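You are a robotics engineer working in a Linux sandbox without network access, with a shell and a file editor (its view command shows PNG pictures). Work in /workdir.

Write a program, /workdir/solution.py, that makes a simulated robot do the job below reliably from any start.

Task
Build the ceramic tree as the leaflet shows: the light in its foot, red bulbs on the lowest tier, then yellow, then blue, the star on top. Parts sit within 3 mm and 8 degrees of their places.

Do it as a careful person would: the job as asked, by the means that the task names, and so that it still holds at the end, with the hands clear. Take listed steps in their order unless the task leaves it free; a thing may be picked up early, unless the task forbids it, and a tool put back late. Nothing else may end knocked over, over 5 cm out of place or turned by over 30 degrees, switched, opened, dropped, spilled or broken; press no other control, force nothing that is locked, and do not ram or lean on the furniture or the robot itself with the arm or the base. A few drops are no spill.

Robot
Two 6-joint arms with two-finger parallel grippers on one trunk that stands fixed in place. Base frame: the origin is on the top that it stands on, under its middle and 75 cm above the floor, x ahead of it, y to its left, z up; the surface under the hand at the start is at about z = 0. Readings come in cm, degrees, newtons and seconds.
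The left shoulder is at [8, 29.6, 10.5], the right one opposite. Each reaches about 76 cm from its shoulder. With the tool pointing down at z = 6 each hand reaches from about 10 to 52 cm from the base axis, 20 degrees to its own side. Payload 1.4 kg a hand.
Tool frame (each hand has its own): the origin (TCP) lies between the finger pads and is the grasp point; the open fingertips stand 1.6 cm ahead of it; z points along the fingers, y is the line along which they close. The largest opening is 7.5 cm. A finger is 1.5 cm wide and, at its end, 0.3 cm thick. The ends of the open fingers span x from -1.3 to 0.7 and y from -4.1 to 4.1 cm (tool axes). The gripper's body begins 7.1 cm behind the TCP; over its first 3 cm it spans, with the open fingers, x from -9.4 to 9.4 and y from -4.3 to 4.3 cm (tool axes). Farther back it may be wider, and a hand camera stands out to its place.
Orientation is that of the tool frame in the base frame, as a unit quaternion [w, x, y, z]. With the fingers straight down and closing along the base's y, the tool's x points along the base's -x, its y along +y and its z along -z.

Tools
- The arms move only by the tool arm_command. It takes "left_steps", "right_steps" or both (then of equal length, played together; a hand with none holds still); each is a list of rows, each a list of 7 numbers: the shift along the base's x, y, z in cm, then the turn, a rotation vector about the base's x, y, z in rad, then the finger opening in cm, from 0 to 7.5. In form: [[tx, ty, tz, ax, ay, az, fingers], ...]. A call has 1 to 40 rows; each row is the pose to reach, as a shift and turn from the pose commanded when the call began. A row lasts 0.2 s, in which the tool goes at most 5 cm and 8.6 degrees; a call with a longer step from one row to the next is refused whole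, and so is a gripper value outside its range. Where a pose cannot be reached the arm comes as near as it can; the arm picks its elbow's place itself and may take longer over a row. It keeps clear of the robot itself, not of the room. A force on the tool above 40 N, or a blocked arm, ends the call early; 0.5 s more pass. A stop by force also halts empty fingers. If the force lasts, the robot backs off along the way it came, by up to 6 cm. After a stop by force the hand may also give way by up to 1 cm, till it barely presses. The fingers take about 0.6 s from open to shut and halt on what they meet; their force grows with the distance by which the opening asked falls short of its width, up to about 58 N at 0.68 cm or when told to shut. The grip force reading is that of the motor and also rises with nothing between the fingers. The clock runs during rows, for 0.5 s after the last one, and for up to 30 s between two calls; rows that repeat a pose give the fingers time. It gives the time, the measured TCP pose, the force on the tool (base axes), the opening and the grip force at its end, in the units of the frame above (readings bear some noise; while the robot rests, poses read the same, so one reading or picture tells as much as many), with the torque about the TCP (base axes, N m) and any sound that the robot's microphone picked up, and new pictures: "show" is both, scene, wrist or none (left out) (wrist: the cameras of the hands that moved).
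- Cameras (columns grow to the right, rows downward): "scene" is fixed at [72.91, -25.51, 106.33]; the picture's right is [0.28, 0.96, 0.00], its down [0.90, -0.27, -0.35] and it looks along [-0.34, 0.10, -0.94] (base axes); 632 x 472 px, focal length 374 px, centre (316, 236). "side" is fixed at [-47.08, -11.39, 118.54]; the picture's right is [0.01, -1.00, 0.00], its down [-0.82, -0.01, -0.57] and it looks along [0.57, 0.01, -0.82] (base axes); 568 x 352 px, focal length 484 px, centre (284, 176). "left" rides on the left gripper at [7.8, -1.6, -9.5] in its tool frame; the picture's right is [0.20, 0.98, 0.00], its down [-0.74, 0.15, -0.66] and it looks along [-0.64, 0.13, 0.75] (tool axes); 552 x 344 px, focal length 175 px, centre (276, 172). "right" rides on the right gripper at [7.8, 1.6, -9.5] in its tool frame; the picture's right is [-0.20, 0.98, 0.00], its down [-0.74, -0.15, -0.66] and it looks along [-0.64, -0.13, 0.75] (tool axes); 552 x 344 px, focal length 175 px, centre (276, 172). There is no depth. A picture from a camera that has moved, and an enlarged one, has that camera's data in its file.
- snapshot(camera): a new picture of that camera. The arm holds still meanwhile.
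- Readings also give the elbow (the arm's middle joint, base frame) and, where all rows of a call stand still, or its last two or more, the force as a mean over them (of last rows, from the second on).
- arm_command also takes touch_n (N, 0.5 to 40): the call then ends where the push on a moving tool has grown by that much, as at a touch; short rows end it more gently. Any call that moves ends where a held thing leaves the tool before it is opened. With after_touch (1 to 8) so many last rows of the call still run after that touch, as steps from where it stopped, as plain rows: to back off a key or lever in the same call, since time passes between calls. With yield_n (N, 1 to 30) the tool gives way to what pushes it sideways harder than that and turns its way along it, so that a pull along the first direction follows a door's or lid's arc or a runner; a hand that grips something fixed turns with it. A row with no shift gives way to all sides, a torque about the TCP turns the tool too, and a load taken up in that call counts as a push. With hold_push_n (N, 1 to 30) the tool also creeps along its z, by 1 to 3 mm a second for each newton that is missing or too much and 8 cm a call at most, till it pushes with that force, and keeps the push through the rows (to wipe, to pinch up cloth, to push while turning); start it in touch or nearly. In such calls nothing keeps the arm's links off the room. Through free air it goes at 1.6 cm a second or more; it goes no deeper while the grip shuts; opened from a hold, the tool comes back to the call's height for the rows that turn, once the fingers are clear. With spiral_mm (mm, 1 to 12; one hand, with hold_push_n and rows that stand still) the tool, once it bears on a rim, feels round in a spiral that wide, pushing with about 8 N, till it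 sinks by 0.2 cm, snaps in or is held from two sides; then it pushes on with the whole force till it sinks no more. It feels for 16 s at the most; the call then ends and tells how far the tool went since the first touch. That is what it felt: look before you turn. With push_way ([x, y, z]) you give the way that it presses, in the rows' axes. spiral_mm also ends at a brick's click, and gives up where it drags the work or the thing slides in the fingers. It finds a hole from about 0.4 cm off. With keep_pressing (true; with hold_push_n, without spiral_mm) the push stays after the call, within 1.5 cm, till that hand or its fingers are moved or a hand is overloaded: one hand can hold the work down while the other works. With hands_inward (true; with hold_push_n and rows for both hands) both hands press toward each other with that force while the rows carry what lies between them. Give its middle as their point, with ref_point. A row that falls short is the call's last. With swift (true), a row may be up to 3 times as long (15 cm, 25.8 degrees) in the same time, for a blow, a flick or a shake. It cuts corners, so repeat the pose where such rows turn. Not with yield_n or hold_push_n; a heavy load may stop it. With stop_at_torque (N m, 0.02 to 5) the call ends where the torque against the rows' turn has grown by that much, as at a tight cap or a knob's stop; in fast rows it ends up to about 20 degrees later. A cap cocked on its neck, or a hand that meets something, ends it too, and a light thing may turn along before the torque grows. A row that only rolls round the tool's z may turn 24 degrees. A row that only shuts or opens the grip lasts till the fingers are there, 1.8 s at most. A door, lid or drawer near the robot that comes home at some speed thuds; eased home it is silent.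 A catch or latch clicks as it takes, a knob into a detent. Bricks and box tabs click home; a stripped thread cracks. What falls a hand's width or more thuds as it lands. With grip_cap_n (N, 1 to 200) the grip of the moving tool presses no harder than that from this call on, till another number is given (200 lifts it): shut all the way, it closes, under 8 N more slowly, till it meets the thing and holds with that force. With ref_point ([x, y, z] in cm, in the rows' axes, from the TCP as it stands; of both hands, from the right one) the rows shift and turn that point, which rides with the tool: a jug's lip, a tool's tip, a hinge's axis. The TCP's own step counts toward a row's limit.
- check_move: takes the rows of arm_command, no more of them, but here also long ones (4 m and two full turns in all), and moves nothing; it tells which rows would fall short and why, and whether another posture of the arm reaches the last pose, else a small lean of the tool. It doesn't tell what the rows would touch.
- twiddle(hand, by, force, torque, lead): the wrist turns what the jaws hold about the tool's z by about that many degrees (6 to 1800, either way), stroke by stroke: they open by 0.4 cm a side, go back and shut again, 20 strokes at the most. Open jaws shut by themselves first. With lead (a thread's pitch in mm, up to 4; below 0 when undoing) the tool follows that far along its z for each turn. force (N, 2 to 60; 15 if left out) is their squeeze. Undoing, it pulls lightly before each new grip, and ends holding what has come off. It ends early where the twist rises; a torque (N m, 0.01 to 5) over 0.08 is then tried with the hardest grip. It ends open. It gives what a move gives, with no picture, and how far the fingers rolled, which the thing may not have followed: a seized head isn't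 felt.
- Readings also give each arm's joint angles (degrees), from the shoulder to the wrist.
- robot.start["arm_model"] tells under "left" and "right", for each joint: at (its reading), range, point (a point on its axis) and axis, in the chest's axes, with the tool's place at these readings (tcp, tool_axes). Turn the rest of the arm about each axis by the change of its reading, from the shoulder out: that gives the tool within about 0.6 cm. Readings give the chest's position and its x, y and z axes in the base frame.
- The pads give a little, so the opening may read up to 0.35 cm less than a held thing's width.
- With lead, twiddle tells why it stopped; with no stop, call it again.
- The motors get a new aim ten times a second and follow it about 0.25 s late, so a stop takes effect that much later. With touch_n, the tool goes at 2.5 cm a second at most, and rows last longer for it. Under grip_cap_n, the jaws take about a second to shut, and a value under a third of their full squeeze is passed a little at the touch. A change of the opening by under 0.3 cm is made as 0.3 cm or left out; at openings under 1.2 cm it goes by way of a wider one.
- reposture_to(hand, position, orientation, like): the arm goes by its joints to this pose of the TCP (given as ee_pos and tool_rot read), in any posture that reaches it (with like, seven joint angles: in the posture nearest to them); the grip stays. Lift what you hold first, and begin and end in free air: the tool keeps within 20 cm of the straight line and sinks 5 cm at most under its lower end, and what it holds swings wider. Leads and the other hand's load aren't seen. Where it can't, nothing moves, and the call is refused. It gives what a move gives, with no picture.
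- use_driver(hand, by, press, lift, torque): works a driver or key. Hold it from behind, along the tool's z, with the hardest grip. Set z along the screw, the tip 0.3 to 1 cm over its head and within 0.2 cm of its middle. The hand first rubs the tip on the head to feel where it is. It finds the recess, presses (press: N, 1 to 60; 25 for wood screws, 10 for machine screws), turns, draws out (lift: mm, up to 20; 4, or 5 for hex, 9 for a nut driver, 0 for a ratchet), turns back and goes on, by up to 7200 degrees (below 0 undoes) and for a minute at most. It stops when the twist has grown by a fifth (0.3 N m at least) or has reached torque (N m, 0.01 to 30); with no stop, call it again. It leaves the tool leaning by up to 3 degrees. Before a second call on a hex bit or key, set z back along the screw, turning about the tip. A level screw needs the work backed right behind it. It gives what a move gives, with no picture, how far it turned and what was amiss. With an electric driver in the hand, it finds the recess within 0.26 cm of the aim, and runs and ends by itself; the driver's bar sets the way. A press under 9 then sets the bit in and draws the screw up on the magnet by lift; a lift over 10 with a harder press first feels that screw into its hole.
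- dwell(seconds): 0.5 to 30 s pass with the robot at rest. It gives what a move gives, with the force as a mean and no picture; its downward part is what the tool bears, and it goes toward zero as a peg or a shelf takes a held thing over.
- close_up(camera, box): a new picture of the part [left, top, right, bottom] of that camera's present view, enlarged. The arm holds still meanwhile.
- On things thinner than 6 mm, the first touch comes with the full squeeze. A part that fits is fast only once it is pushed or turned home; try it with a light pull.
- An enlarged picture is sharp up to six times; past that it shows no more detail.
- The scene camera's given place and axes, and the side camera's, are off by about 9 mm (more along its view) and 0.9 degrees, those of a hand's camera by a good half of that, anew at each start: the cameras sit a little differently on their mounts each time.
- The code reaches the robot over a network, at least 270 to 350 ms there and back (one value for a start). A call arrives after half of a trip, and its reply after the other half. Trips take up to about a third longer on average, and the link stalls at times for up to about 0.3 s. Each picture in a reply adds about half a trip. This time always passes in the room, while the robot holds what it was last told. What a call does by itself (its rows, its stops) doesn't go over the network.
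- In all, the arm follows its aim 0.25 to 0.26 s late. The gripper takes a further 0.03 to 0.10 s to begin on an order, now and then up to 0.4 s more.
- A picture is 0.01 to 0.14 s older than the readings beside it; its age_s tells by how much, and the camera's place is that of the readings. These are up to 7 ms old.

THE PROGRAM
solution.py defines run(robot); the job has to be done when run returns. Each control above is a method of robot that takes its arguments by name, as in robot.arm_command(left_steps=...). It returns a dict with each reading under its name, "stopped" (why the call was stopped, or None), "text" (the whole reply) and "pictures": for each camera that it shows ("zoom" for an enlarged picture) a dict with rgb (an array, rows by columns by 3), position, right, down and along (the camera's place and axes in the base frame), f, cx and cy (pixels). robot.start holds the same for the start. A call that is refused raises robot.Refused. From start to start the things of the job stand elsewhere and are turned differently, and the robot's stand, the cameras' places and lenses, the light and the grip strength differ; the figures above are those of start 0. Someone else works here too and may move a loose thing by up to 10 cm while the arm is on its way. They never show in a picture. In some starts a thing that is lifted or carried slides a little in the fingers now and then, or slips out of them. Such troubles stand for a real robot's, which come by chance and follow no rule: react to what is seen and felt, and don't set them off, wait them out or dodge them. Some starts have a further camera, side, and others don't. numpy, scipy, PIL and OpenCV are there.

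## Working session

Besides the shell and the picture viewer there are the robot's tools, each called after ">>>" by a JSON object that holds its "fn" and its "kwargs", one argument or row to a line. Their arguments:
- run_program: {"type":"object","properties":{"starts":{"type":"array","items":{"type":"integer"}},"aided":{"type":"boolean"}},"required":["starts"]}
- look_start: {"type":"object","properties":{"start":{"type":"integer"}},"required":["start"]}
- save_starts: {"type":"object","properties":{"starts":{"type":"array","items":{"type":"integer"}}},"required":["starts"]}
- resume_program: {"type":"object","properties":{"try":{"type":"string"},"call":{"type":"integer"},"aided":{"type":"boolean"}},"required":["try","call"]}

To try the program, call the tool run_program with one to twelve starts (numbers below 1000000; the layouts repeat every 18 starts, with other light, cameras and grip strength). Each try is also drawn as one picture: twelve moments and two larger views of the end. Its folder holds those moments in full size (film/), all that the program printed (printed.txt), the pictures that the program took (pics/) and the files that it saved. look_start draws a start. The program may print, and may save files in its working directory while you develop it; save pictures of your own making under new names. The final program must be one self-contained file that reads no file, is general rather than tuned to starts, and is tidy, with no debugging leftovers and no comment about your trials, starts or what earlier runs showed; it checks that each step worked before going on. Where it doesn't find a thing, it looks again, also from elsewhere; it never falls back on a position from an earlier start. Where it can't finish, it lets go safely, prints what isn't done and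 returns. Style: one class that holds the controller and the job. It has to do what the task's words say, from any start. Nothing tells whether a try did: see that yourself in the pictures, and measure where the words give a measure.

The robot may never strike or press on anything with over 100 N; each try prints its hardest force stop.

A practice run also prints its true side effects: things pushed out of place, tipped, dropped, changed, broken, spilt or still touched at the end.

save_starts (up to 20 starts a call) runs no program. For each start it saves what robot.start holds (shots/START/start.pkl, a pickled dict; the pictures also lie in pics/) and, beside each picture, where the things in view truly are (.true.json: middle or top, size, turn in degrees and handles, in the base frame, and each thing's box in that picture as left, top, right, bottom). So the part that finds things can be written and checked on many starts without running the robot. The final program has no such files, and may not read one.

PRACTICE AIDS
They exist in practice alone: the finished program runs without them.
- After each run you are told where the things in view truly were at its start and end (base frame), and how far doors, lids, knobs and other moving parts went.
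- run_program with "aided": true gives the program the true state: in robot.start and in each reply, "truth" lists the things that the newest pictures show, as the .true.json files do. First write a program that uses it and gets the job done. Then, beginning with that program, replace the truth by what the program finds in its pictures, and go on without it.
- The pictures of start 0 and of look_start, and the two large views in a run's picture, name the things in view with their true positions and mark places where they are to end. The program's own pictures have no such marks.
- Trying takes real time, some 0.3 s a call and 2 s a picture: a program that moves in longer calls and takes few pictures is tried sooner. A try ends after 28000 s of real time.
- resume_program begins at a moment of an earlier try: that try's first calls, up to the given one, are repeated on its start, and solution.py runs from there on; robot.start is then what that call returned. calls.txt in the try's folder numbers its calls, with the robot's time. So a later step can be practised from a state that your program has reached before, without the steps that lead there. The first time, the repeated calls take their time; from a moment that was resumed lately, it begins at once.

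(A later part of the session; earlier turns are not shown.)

View /workdir/tmp/m0.png

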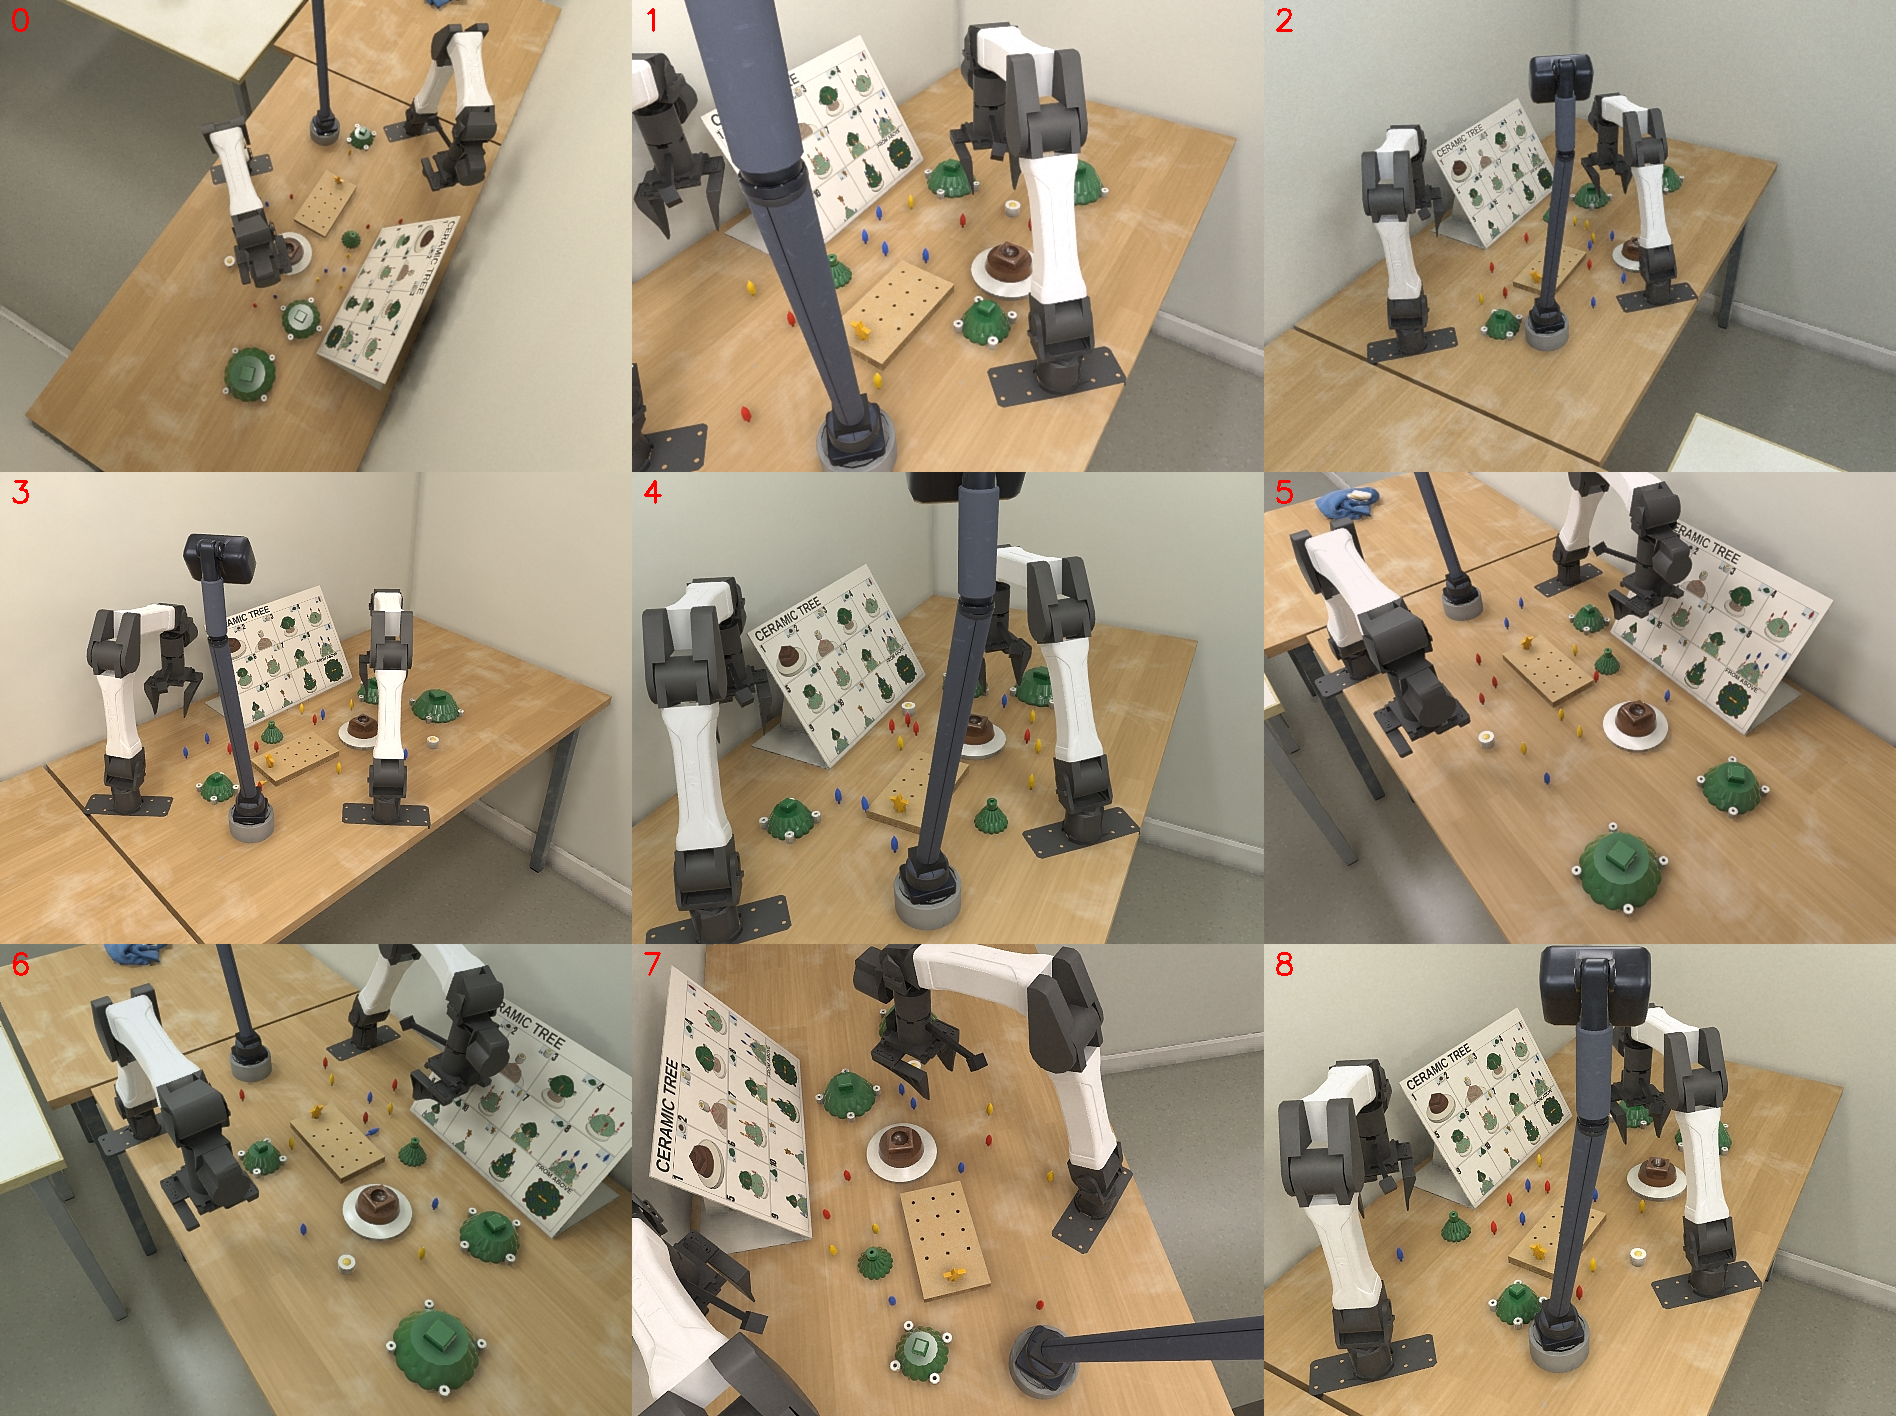

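View /workdir/tmp/m1.png

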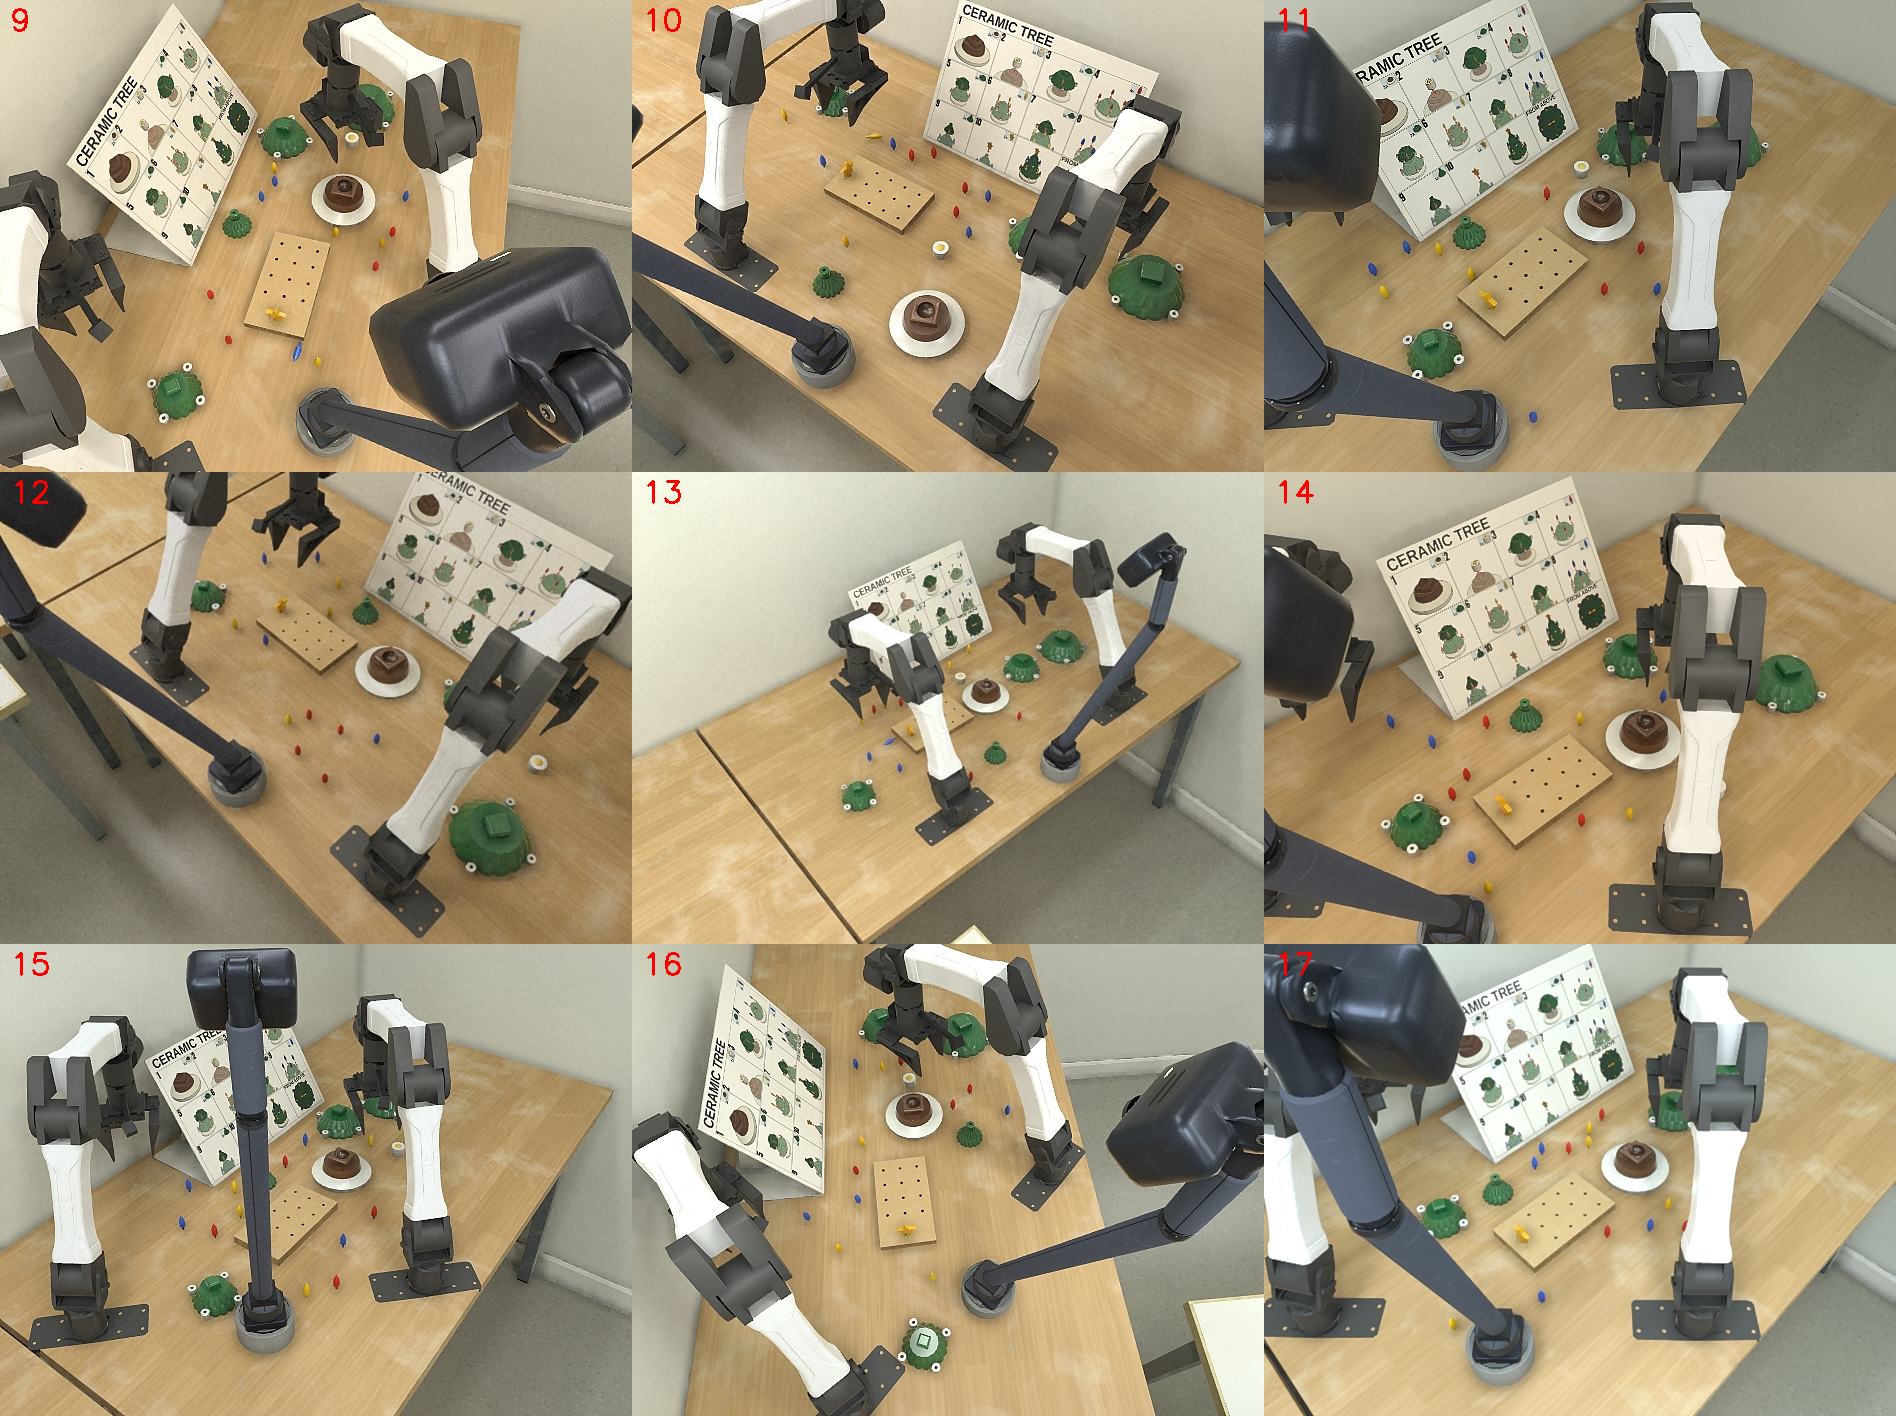

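```bash
cd /workdir; cat > solution.py <<'EOF'
import numpy as np, cv2, pickle
def proj(p, X):
    d=np.array(X,float)-p['position']; z=d@p['along']
    return np.array([p['cx']+p['f']*(d@p['right'])/z, p['cy']+p['f']*(d@p['down'])/z]), z
def run(robot):
    s=robot.start
    print(s.keys())
    print(s.get('truth'))
    r=robot.close_up(camera='scene', box=[88,0,400,240]) 
    print(r['text']); print({k:(v.shape if hasattr(v,'shape') else v) for k,v in r['pictures']['zoom'].items()})
    for b in ([130,10,260,130],[230,10,360,130],[150,110,280,240],[240,80,370,200]):
        robot.close_up(camera='scene', box=b)
    for t in s['truth']:
        if 'bulb' in t['name']: continue
        c,z=proj(s['pictures']['scene'],t['centre'])
        h=45
        try: robot.close_up(camera='scene', box=[int(c[0]-h),int(c[1]-h),int(c[0]+h),int(c[1]+h)])
        except robot.Refused as e: print(e)
EOF
```

```text
(no output)
```

>>> {"fn": "run_program", "kwargs": {
  "starts": [14],
  "aided": true
}}

```text
start 14: the program ran to its end; ended at 5 s after 10 calls; force stops 0; side effects: none; picture: runs/002_start14/film.png
truly, at the start (base frame, cm): tree foot middle [36.0, -25.9, 2.8], turned -46.0 degrees; battery light middle [26.1, -37.2, 1.3], turned -176.0 degrees; large tree tier middle [50.9, -52.7, 3.0], turned -72.0 degrees; red peg bulb middle [18.8, -15.7, 1.9], turned 113.0 degrees; red peg bulb middle [26.5, 3.3, 1.9], turned 44.0 degrees; red peg bulb middle [22.6, 5.0, 1.9], turned -72.0 degrees; red peg bulb middle [37.9, 1.8, 1.9], turned 127.0 degrees; medium tree tier middle [56.8, -24.0, 2.8], turned -42.0 degrees; yellow peg bulb middle [39.4, -14.6, 1.9], turned -139.0 degrees; yellow peg bulb middle [7.2, -3.0, 1.9], turned 27.0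 degrees; yellow peg bulb middle [43.0, -42.2, 1.9], turned 129.0 degrees; yellow peg bulb middle [20.2, -23.1, 1.9], turned -59.0 degrees; small tree tier middle [17.3, 9.7, 2.6], turned -38.0 degrees; blue peg bulb middle [45.7, -29.7, 1.9], turned 150.0 degrees; blue peg bulb middle [33.0, 10.3, 1.9], turned -116.0 degrees; blue peg bulb middle [11.8, 0.1, 1.9], turned -163.0 degrees
truly, at the end (base frame, cm): tree foot middle [36.0, -25.9, 2.8], turned -46.0 degrees; battery light middle [26.1, -37.2, 1.3], turned -176.0 degrees; large tree tier middle [50.9, -52.7, 3.0], turned -72.0 degrees; red peg bulb middle [18.8, -15.7, 1.9], turned 113.0 degrees; red peg bulb middle [26.5, 3.3, 1.9], turned 44.0 degrees; red peg bulb middle [22.6, 5.0, 1.9], turned -72.0 degrees; red peg bulb middle [37.9, 1.8, 1.9], turned 127.0 degrees; medium tree tier middle [56.8, -24.0, 2.8], turned -42.0 degrees; yellow peg bulb middle [39.4, -14.6, 1.9], turned -139.0 degrees; yellow peg bulb middle [7.2, -3.0, 1.9], turned 27.0 degrees; yellow peg bulb middle [43.0, -42.2, 1.9], turned 129.0 degrees; yellow peg bulb middle [20.2, -23.1, 1.9], turned -59.0 degrees; small tree tier middle [17.3, 9.7, 2.6], turned -38.0 degrees; blue peg bulb middle [45.7, -29.7, 1.9], turned 150.0 degrees; blue peg bulb middle [33.0, 10.3, 1.9], turned -116.0 degrees; blue peg bulb middle [11.8, 0.1, 1.9], turned -163.0 degrees
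_contact_force', 'right_wrist_torque', 'right_grip_width', 'right_grip_force', 'right_joint angles', 'right_elbow', 'chest position', 'chest axes', 'truth', 'pictures', 'arm_model'])
[{'name': 'tree foot', 'centre': [36.0, -25.9, 2.8], 'size': [13.2, 13.2, 5.6], 'yaw': -46.0, 'tilt': 0, 'foot_top_z': [0.0, 5.6]}, {'name': 'battery light', 'centre': [26.1, -37.2, 1.3], 'size': [3.0, 3.0, 2.6], 'yaw': -176.0, 'tilt': 0, 'foot_top_z': [0.0, 2.6]}, {'name': 'large tree tier', 'centre': [50.9, -52.7, 3.0], 'size': [13.6, 13.6, 6.0], 'yaw': -72.0, 'tilt': 0, 'foot_top_z': [0.0, 6.0]}, {'name': 'red peg bulb', 'centre': [18.8, -15.7, 1.9], 'size': [1.2, 1.2, 3.7], 'yaw': 113.0, 'tilt': 0, 'foot_top_z': [0.0, 3.7]}, {'name': 'red peg bulb', 'centre': [26.5, 3.3, 1.9], 'size': [1.2, 1.2, 3.7], 'yaw': 44.0, 'tilt': 0, 'foot_top_z': [0.0, 3.7]}, {'name': 'red peg bulb', 'centre': [22.6, 5.0, 1.9], 'size': [1.2, 1.2, 3.7], 'yaw': -72.0, 'tilt': 0, 'foot_top_z': [0.0, 3.7]}, {'name': 'red peg bulb', 'centre': [37.9, 1.8, 1.9], 'size': [1.2, 1.2, 3.7], 'yaw': 127.0, 'tilt': 0, 'foot_top_z': [0.0, 3.7]}, {'name': 'medium tree tier', 'centre': [56.8, -24.0, 2.8], 'size': [13.1, 13.1, 5.6], 'yaw': -42.0, 'tilt': 0, 'foot_top_z': [0.0, 5.6]}, {'name': 'yellow peg bulb', 'centre': [39.4, -14.6, 1.9], 'size': [1.2, 1.2, 3.7], 'yaw': -139.0, 'tilt': 0, 'foot_top_z': [0.0, 3.7]}, {'name': 'yellow peg bulb', 'centre': [7.2, -3.0, 1.9], 'size': [1.2, 1.2, 3.7], 'yaw': 27.0, 'tilt': 0, 'foot_top_z': [0.0, 3.7]}, {'name': 'yellow peg bulb', 'centre': [43.0, -42.2, 1.9], 'size': [1.2, 1.2, 3.7], 'yaw': 129.0, 'tilt': 0, 'foot_top_z': [0.0, 3.7]}, {'name': 'yellow peg bulb', 'centre': [20.2, -23.1, 1.9], 'size': [1.2, 1.2, 3.7], 'yaw': -59.0, 'tilt': 0, 'foot_top_z': [0.0, 3.7]}, {'name': 'small tree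 tier', 'centre': [17.3, 9.7, 2.6], 'size': [8.2, 8.2, 5.2], 'yaw': -38.0, 'tilt': 0, 'foot_top_z': [0.0, 5.2]}, {'name': 'blue peg bulb', 'centre': [45.7, -29.7, 1.9], 'size': [1.2, 1.2, 3.7], 'yaw': 150.0, 'tilt': 0, 'foot_top_z': [0.0, 3.7]}, {'name': 'blue peg bulb', 'centre': [33.0, 10.3, 1.9], 'size': [1.2, 1.2, 3.7], 'yaw': -116.0, 'tilt': 0, 'foot_top_z': [0.0, 3.7]}, {'name': 'blue peg bulb', 'centre': [11.8, 0.1, 1.9], 'size': [1.2, 1.2, 3.7], 'yaw': -163.0, 'tilt': 0, 'foot_top_z': [0.0, 3.7]}]
1.97 times; it has an f, cx and cy of its own
{'position': (3,), 'right': (3,), 'down': (3,), 'along': (3,), 'f': 1172.8, 'cx': 457.6, 'cy': 464.1, 'age_s': 0.047, 'rgb': (472, 632, 3)}
```

```bash
cd /workdir; ls -R runs/002_start14 | head -60; cat runs/002_start14/calls.txt; python3 -c "
import cv2,glob,numpy as np
fs=sorted(glob.glob('runs/002_start14/pics/*zoom*.png'))
print(fs)
ims=[cv2.imread(f) for f in fs]
print([i.shape for i in ims])
def pad(i):
    o=np.zeros((640,640,3),np.uint8); o[:i.shape[0],:i.shape[1]]=i; return o
ims=[pad(i) for i in ims]
cv2.imwrite('tmp/a.png',np.vstack([np.hstack(ims[1:3]),np.hstack(ims[3:5])]))
ims=ims[5:]
while len(ims)%3: ims.append(ims[0]*0)
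cv2.imwrite('tmp/b.png',np.vstack([np.hstack(ims[j:j+3]) for j in range(0,len(ims),3)]))
"
```

```text
runs/002_start14:
calls.txt
film
film.png
pics
printed.txt
solution.py

runs/002_start14/film:
00_0s.png
01_0s.png
02_0s.png
03_0s.png
04_0s.png
05_0s.png
06_5s.png
07_5s.png
08_5s.png
09_5s.png
10_5s.png
11_5s.png

runs/002_start14/pics:
000_left.json
000_left.png
000_right.json
000_right.png
000_scene.json
000_scene.png
000_side.json
000_side.png
001_zoom.json
001_zoom.png
002_zoom.json
002_zoom.png
003_zoom.json
003_zoom.png
004_zoom.json
004_zoom.png
005_zoom.json
005_zoom.png
006_zoom.json
006_zoom.png
007_zoom.json
007_zoom.png
008_zoom.json
008_zoom.png
009_zoom.json
009_zoom.png
010_zoom.json
010_zoom.png
1 0.2 s close_up
2 0.7 s close_up
3 1.3 s close_up
4 1.8 s close_up
5 2.4 s close_up
6 2.9 s close_up
7 3.4 s close_up
8 3.9 s close_up
9 4.4 s close_up
10 4.9 s close_up
['runs/002_start14/pics/001_zoom.png', 'runs/002_start14/pics/002_zoom.png', 'runs/002_start14/pics/003_zoom.png', 'runs/002_start14/pics/004_zoom.png', 'runs/002_start14/pics/005_zoom.png', 'runs/002_start14/pics/006_zoom.png', 'runs/002_start14/pics/007_zoom.png', 'runs/002_start14/pics/008_zoom.png', 'runs/002_start14/pics/009_zoom.png', 'runs/002_start14/pics/010_zoom.png']
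[(472, 632, 3), (472, 632, 3), (472, 632, 3), (472, 632, 3), (472, 632, 3), (472, 632, 3), (472, 632, 3), (472, 632, 3), (472, 632, 3), (472, 632, 3)]
```

View /workdir/tmp/a.png

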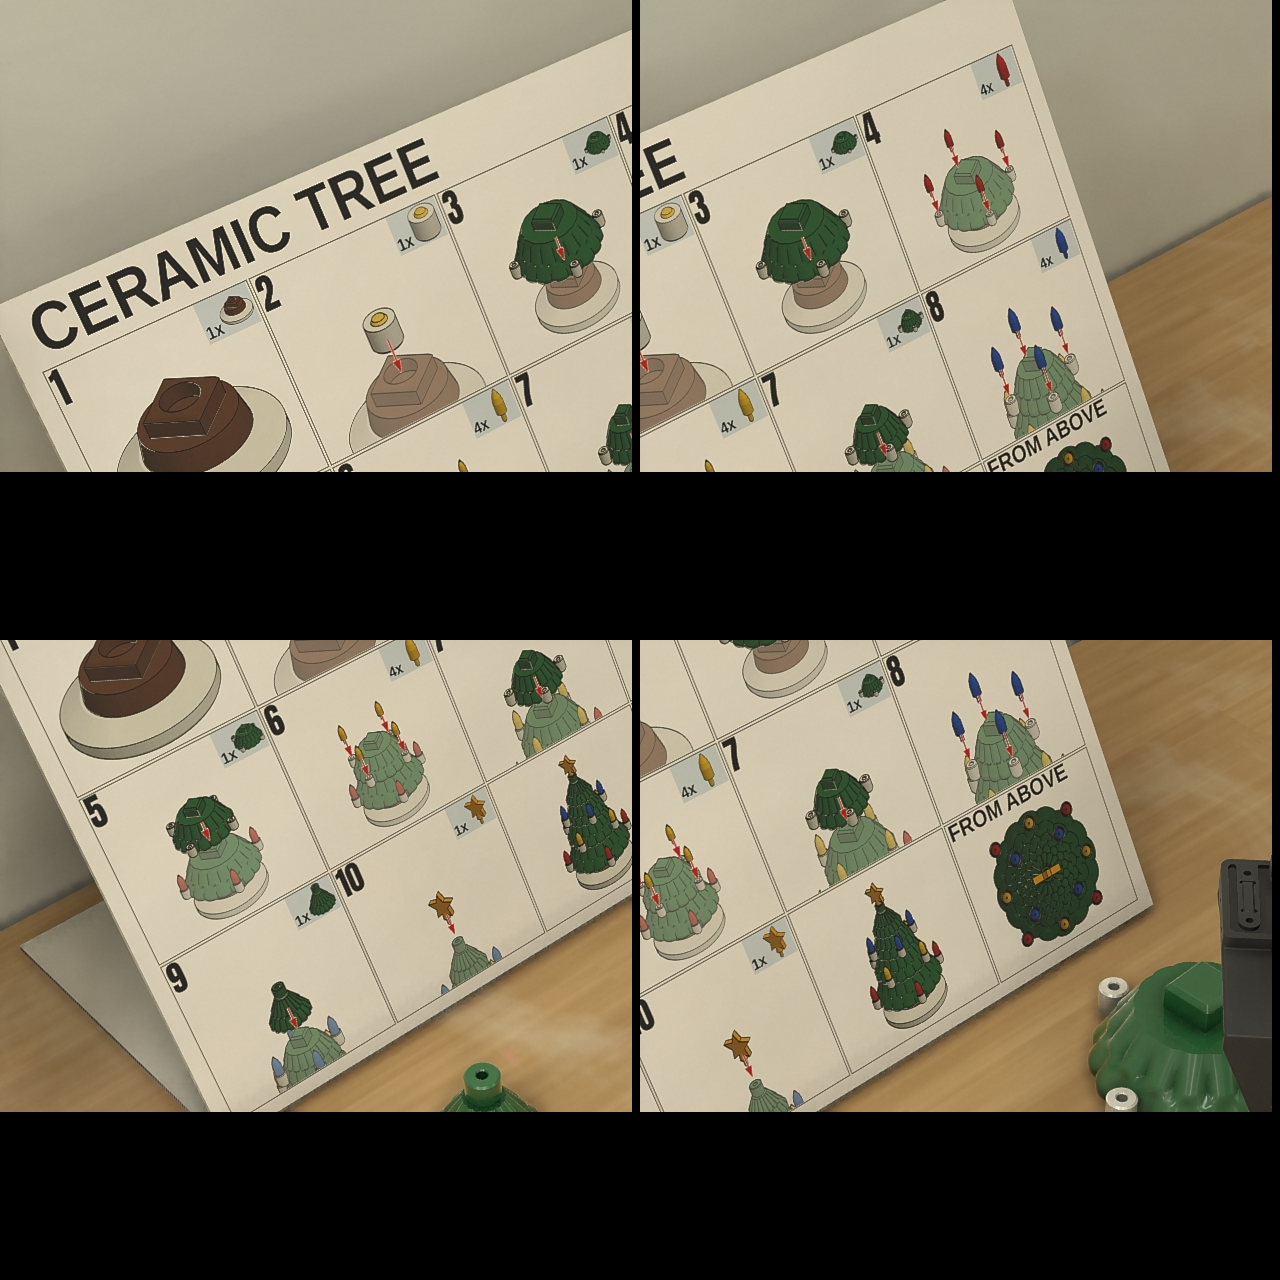

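View /workdir/tmp/b.png

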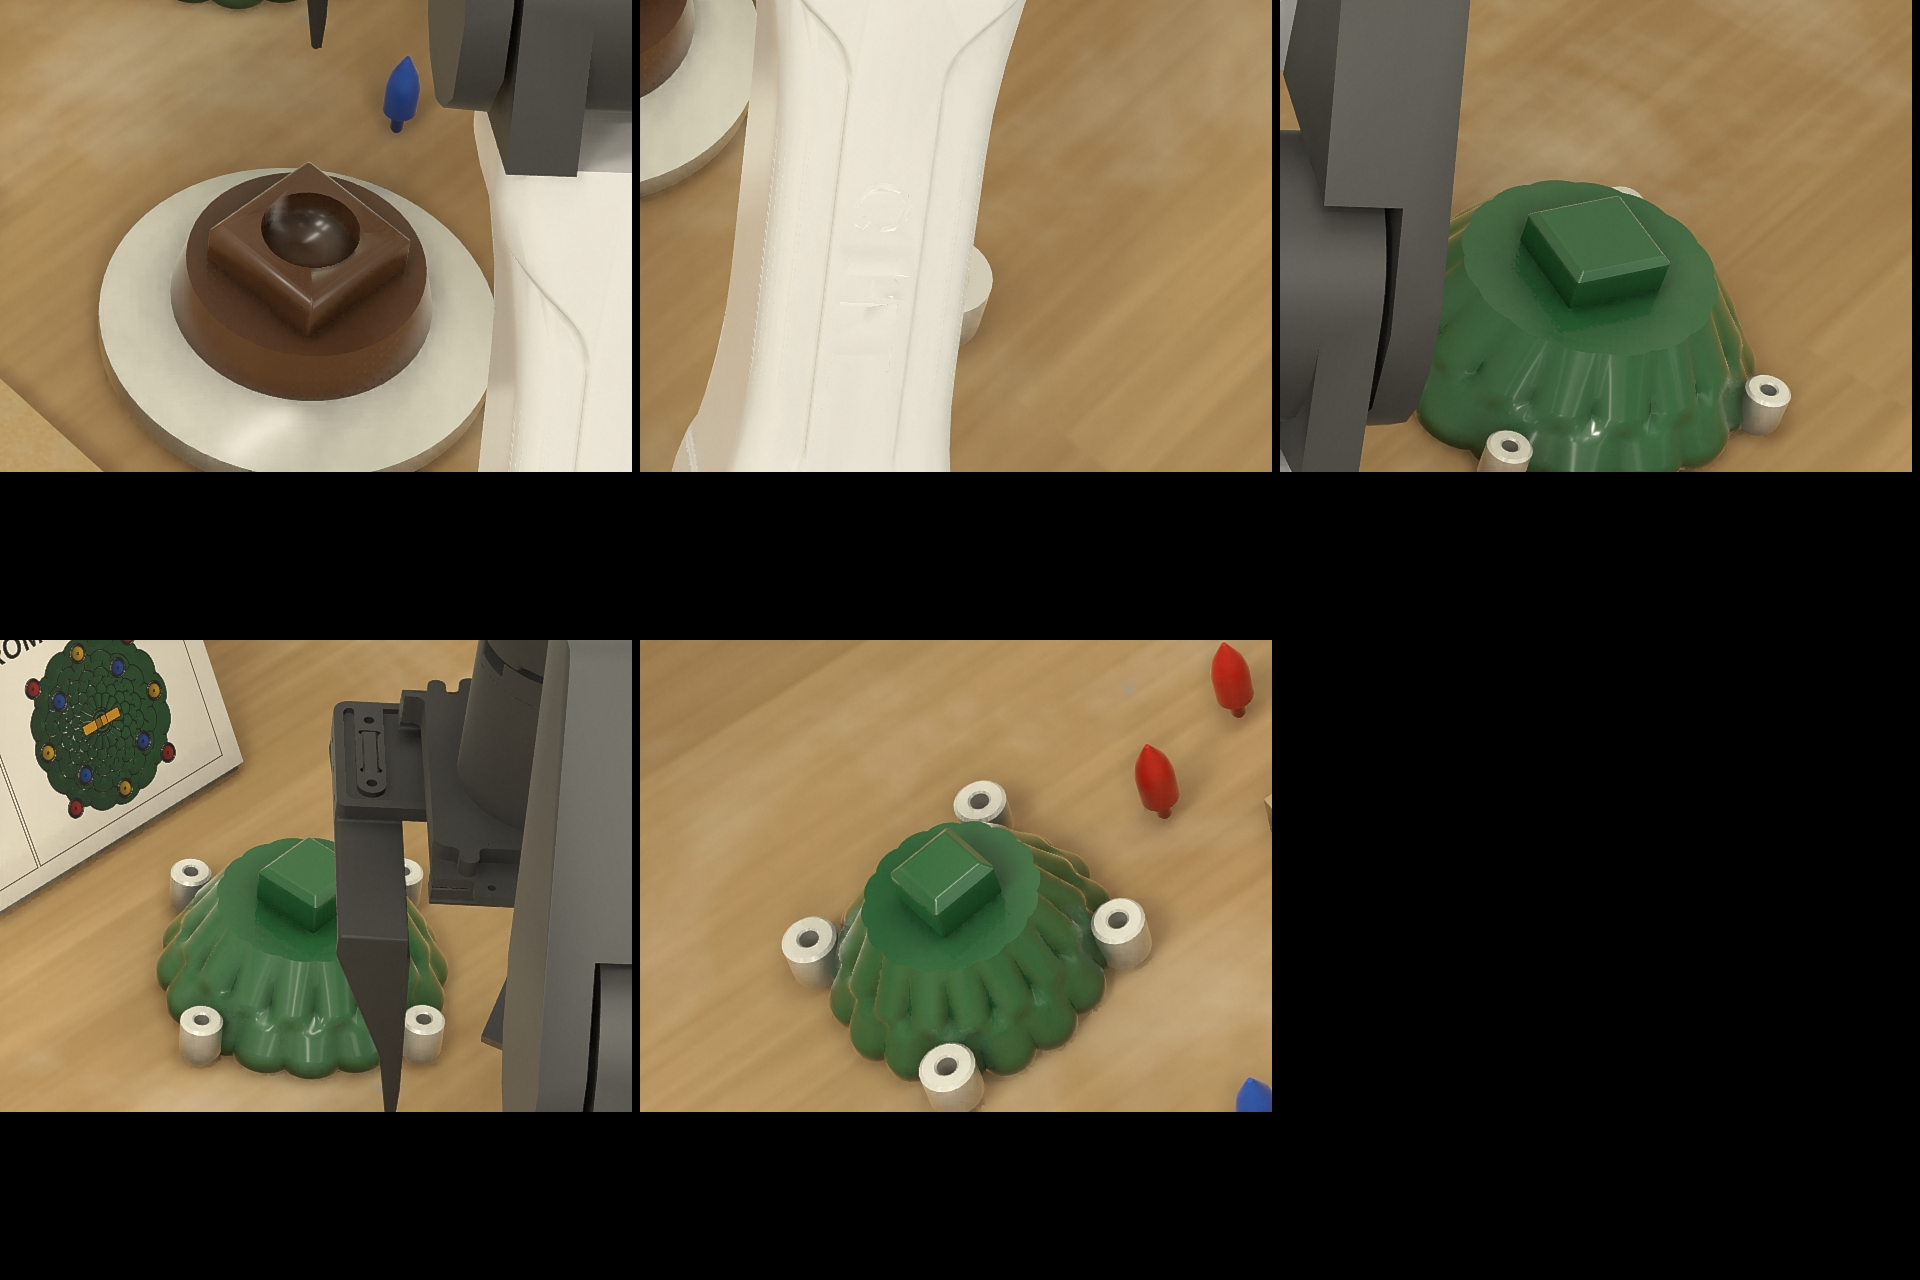

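```bash
cd /workdir; python3 -c "
import json,glob,numpy as np
for i in range(18):
    th={}
    for f in glob.glob(f'shots/{i}/pics/*.true.json'):
        for x in json.load(open(f))['things']:
            th[(x['name'],tuple(x['centre']))]=x
    print('--',i,len(th))
    out=[]
    for x in th.values():
        c=np.array(x['centre'][:2]); dl=np.hypot(*(c-[6,30])); dr=np.hypot(*(c-[6,-30]))
        if 'bulb' not in x['name']:
            out.append('%s(%.0f,%.0f) y%.0f L%.0f R%.0f'%(x['name'].replace(' tree tier','').replace('tree ','').replace('battery ',''),c[0],c[1],x['yaw'],dl,dr)+(' TILT%d'%x['tilt'] if x['tilt'] else ''))
    print('  ','; '.join(out))
    print('  ',' '.join('%s(%.0f,%.0f)%s%s'%(x['name'][0],*x['centre'][:2],'' if not x['tilt'] else '*T%d,z%.1f*'%(x['tilt'],x['centre'][2]), '' if min(np.hypot(x['centre'][0]-6,x['centre'][1]-30),np.hypot(x['centre'][0]-6,x['centre'][1]+30))<47 else '!%.0f'%min(np.hypot(x['centre'][0]-6,x['centre'][1]-30),np.hypot(x['centre'][0]-6,x['centre'][1]+30))) for x in th.values() if 'bulb' in x['name']))
"
```

```text
-- 0 16
   foot(38,-22) y-45 L62 R33; light(36,-40) y-81 L76 R32; large(68,-41) y154 L94 R63; medium(58,-24) y-45 L75 R52; small(6,11) y46 L19 R41; tip(39,-3) y-45 L47 R43; gold star(20,-2) y43 L35 R32
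   r(38,13) r(37,3) r(51,-36) y(53,-11)!50 y(44,-6) y(49,-17) b(47,-14) b(50,-29) b(48,-8)!47
-- 1 16
   foot(28,-30) y132 L64 R22; light(45,-36) y43 L77 R40; large(51,-51) y2 L93 R50; medium(58,-26) y-38 L77 R53; small(18,-22) y-46 L53 R14
   r(25,8) r(43,-25) r(8,14) r(39,-38) y(51,-16)!48 y(33,15) y(10,-4) y(31,5) b(38,-9) b(49,-9)!48 b(43,-6)
-- 2 16
   foot(23,-31) y-127 L63 R17; light(52,-45) y-108 L88 R48; large(60,-54) y-54 L100 R59; medium(56,-29) y-16 L77 R50; small(6,9) y57 L21 R39
   r(16,6) r(28,8) r(38,-4) r(22,-17) y(43,-20) y(16,12) y(40,-22) y(33,-22) b(33,-28) b(14,-24) b(30,-20)
-- 3 16
   foot(37,-25) y-131 L63 R31; light(34,-43) y-7 L78 R31; large(51,-46) y-157 L88 R48; medium(59,-29) y-49 L79 R53; small(12,10) y-46 L21 R40
   r(42,-12) r(12,-0) r(27,10) r(28,3) y(50,-22) y(47,-8) y(20,-19) y(15,0)*T90,z0.6* b(31,16) b(27,-36) b(25,21)
-- 4 16
   foot(38,-23) y-41 L62 R33; light(53,-13) y-25 L64 R50; large(51,-46) y-54 L88 R48; medium(60,-30) y-147 L80 R54; small(25,17) y35 L23 R51
   r(33,-33) r(44,-12) r(48,-12) r(47,-8) y(40,-37) y(29,-33) y(40,-8) y(19,-27) b(28,8) b(48,-34) b(23,4)*T6,z2.5*
-- 5 16
   foot(58,7) y82 L57 R64; light(43,-19) y138 L61 R38; large(79,-16) y14 L86 R75; medium(80,11) y131 L77 R85; small(25,22) y-92 L21 R55
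   r(33,-14) r(21,-8) r(30,-9) r(43,10) y(33,12) y(50,-14) y(53,-3)!54 y(47,-3)!49 b(57,18)!52 b(58,-15)!54 b(14,4)
-- 6 16
   foot(53,-1) y-3 L56 R55; light(60,-13) y119 L69 R57; large(80,-10) y14 L84 R77; medium(69,13) y-8 L65 R76; small(29,-13) y92 L48 R29
   r(9,-7) r(31,12) r(10,16) r(26,24) y(32,18) y(66,-1)!66 y(29,-6) y(16,13) b(50,-16) b(58,9)!56 b(26,17)
-- 7 16
   foot(41,-19) y-49 L60 R36; light(51,-37) y24 L80 R45; large(59,-46) y136 L93 R56; medium(58,-24) y-45 L75 R52; small(16,9) y17 L23 R40
   r(28,-30) r(44,-1)!48 r(5,-8) r(46,-9) y(38,4) y(15,-29) y(32,-36) y(35,-3) b(29,-22) b(45,-29) b(25,5)
-- 8 16
   foot(37,-33) y59 L70 R31; light(15,-20) y155 L51 R14; large(49,-50) y62 L91 R48; medium(65,-38) y-175 L89 R59; small(11,5) y-58 L26 R35
   r(9,-6) r(31,5) r(41,-9) r(39,0) y(50,-22) y(15,-11) y(50,-9)!49 y(28,-26) b(35,-18) b(32,-1) b(42,-5)
-- 9 16
   foot(37,-26) y-46 L64 R31; light(50,-36) y110 L79 R44; large(56,-45) y-41 L90 R53; medium(58,-24) y-45 L75 R52; small(17,19) y177 L16 R50
   r(20,-23) r(21,8) r(30,7) r(25,-30) y(30,-20) y(51,-18) y(10,-4) y(24,-27) b(30,-38) b(13,-2)*T90,z0.6* b(46,-12)
-- 10 16
   foot(15,-10) y23 L41 R22; light(29,-3) y110 L41 R35; large(44,-39) y-163 L79 R39; medium(42,-17) y-94 L59 R38; small(50,41) y-62 L45 R84
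   r(46,16) r(44,1)!48 r(38,-1) r(49,12) y(20,13) y(47,27)*T90,z0.6* y(40,47) b(35,-6) b(45,-4)!47 b(34,30) b(46,21)
-- 11 16
   foot(39,-21) y-44 L61 R35; light(51,-18) y126 L66 R46; large(57,-50) y-55 L95 R55; medium(58,-27) y-44 L77 R52; small(13,7) y-70 L24 R37; tip(36,3) y43 L40 R44
   r(22,-20) r(44,-11) r(31,-28) y(32,8) y(24,16) y(26,2) b(2,-8) b(28,18) b(22,-29) b(33,13)
-- 12 16
   foot(38,-2) y-97 L45 R42; light(41,-36) y-92 L74 R35; large(24,-38) y54 L70 R19; medium(44,-19) y-89 L62 R40; small(24,41) y-54 L21 R73
   r(20,-6) r(18,1) r(12,-3) r(11,-11) y(23,29) y(15,3) y(40,17) y(48,22) b(25,21) b(24,-12) b(42,40)
-- 13 16
   foot(32,-3) y-90 L42 R37; light(42,-2) y-151 L48 R45; large(33,-36) y-80 L71 R28; medium(34,-19) y-86 L57 R30; small(25,45) y64 L24 R77
   r(12,20) r(44,17) r(19,-4) r(47,25) y(46,30) y(48,-3)!50 y(50,-13)!47 y(47,21) b(25,32) b(44,13) b(35,28)*T90,z0.6*
-- 14 16
   foot(36,-26) y-46 L63 R30; light(26,-37) y-176 L70 R21; large(51,-53) y-72 L94 R50; medium(57,-24) y-42 L74 R51; small(17,10) y-38 L23 R41
   r(19,-16) r(26,3) r(23,5) r(38,2) y(39,-15) y(7,-3) y(43,-42) y(20,-23) b(46,-30) b(33,10) b(12,0)
-- 15 16
   foot(40,-21) y140 L61 R35; light(45,-35) y143 L76 R39; large(65,-38) y136 L91 R60; medium(58,-24) y-45 L75 R52; small(8,8) y20 L22 R38
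   r(24,8) r(7,-14) r(24,-25) r(44,-9) y(37,3) y(48,-30) y(29,2) y(6,-8) b(52,-15)!48 b(17,-17) b(40,12)
-- 16 16
   foot(38,-22) y-45 L62 R33; light(46,-29) y-148 L71 R40; large(46,-49) y70 L89 R44; medium(64,-38) y-110 L89 R58; small(3,15) y-67 L15 R45
   r(38,-3) r(33,-36) r(33,-30) r(52,-32) y(28,12) y(10,5) y(54,-28)!48 y(42,-9) b(60,-24)!54 b(22,-37) b(33,2)
-- 17 16
   foot(38,-22) y-45 L62 R33; light(41,-37) y-84 L76 R36; large(68,-46) y112 L99 R65; medium(55,-32) y-56 L79 R49; small(26,14) y-66 L26 R48
   r(23,-30) r(53,-16)!49 r(43,-9) r(22,-16) y(4,8) y(49,-13) y(45,-13) y(28,-28) b(43,-4) b(39,-2) b(9,-6)
```

>>> {"fn": "save_starts", "kwargs": {
  "starts": [18,19,20,21,22,23,24,41,59,1000,1001,1002,50003,50004,50005,777777]
}}

```text
shots/18: start.pkl, pics/000_scene.true.json, pics/000_right.true.json, pics/000_left.true.json, pics/000_side.true.json
shots/19: start.pkl, pics/000_scene.true.json, pics/000_right.true.json, pics/000_left.true.json, pics/000_side.true.json
shots/20: start.pkl, pics/000_scene.true.json, pics/000_right.true.json, pics/000_left.true.json, pics/000_side.true.json
shots/21: start.pkl, pics/000_scene.true.json, pics/000_right.true.json, pics/000_left.true.json, pics/000_side.true.json
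shots/22: start.pkl, pics/000_scene.true.json, pics/000_right.true.json, pics/000_left.true.json, pics/000_side.true.json
shots/23: start.pkl, pics/000_scene.true.json, pics/000_right.true.json, pics/000_left.true.json, pics/000_side.true.json
shots/24: start.pkl, pics/000_scene.true.json, pics/000_right.true.json, pics/000_left.true.json, pics/000_side.true.json
shots/41: start.pkl, pics/000_scene.true.json, pics/000_right.true.json, pics/000_left.true.json, pics/000_side.true.json
shots/59: start.pkl, pics/000_scene.true.json, pics/000_right.true.json, pics/000_left.true.json, pics/000_side.true.json
shots/1000: start.pkl, pics/000_scene.true.json, pics/000_right.true.json, pics/000_left.true.json, pics/000_side.true.json
shots/1001: start.pkl, pics/000_scene.true.json, pics/000_right.true.json, pics/000_left.true.json, pics/000_side.true.json
shots/1002: start.pkl, pics/000_scene.true.json, pics/000_right.true.json, pics/000_left.true.json, pics/000_side.true.json
shots/50003: start.pkl, pics/000_scene.true.json, pics/000_right.true.json, pics/000_left.true.json, pics/000_side.true.json
shots/50004: start.pkl, pics/000_scene.true.json, pics/000_right.true.json, pics/000_left.true.json, pics/000_side.true.json
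shots/50005: start.pkl, pics/000_scene.true.json, pics/000_right.true.json, pics/000_left.true.json, pics/000_side.true.json
shots/777777: start.pkl, pics/000_scene.true.json, pics/000_right.true.json, pics/000_left.true.json, pics/000_side.true.json
```

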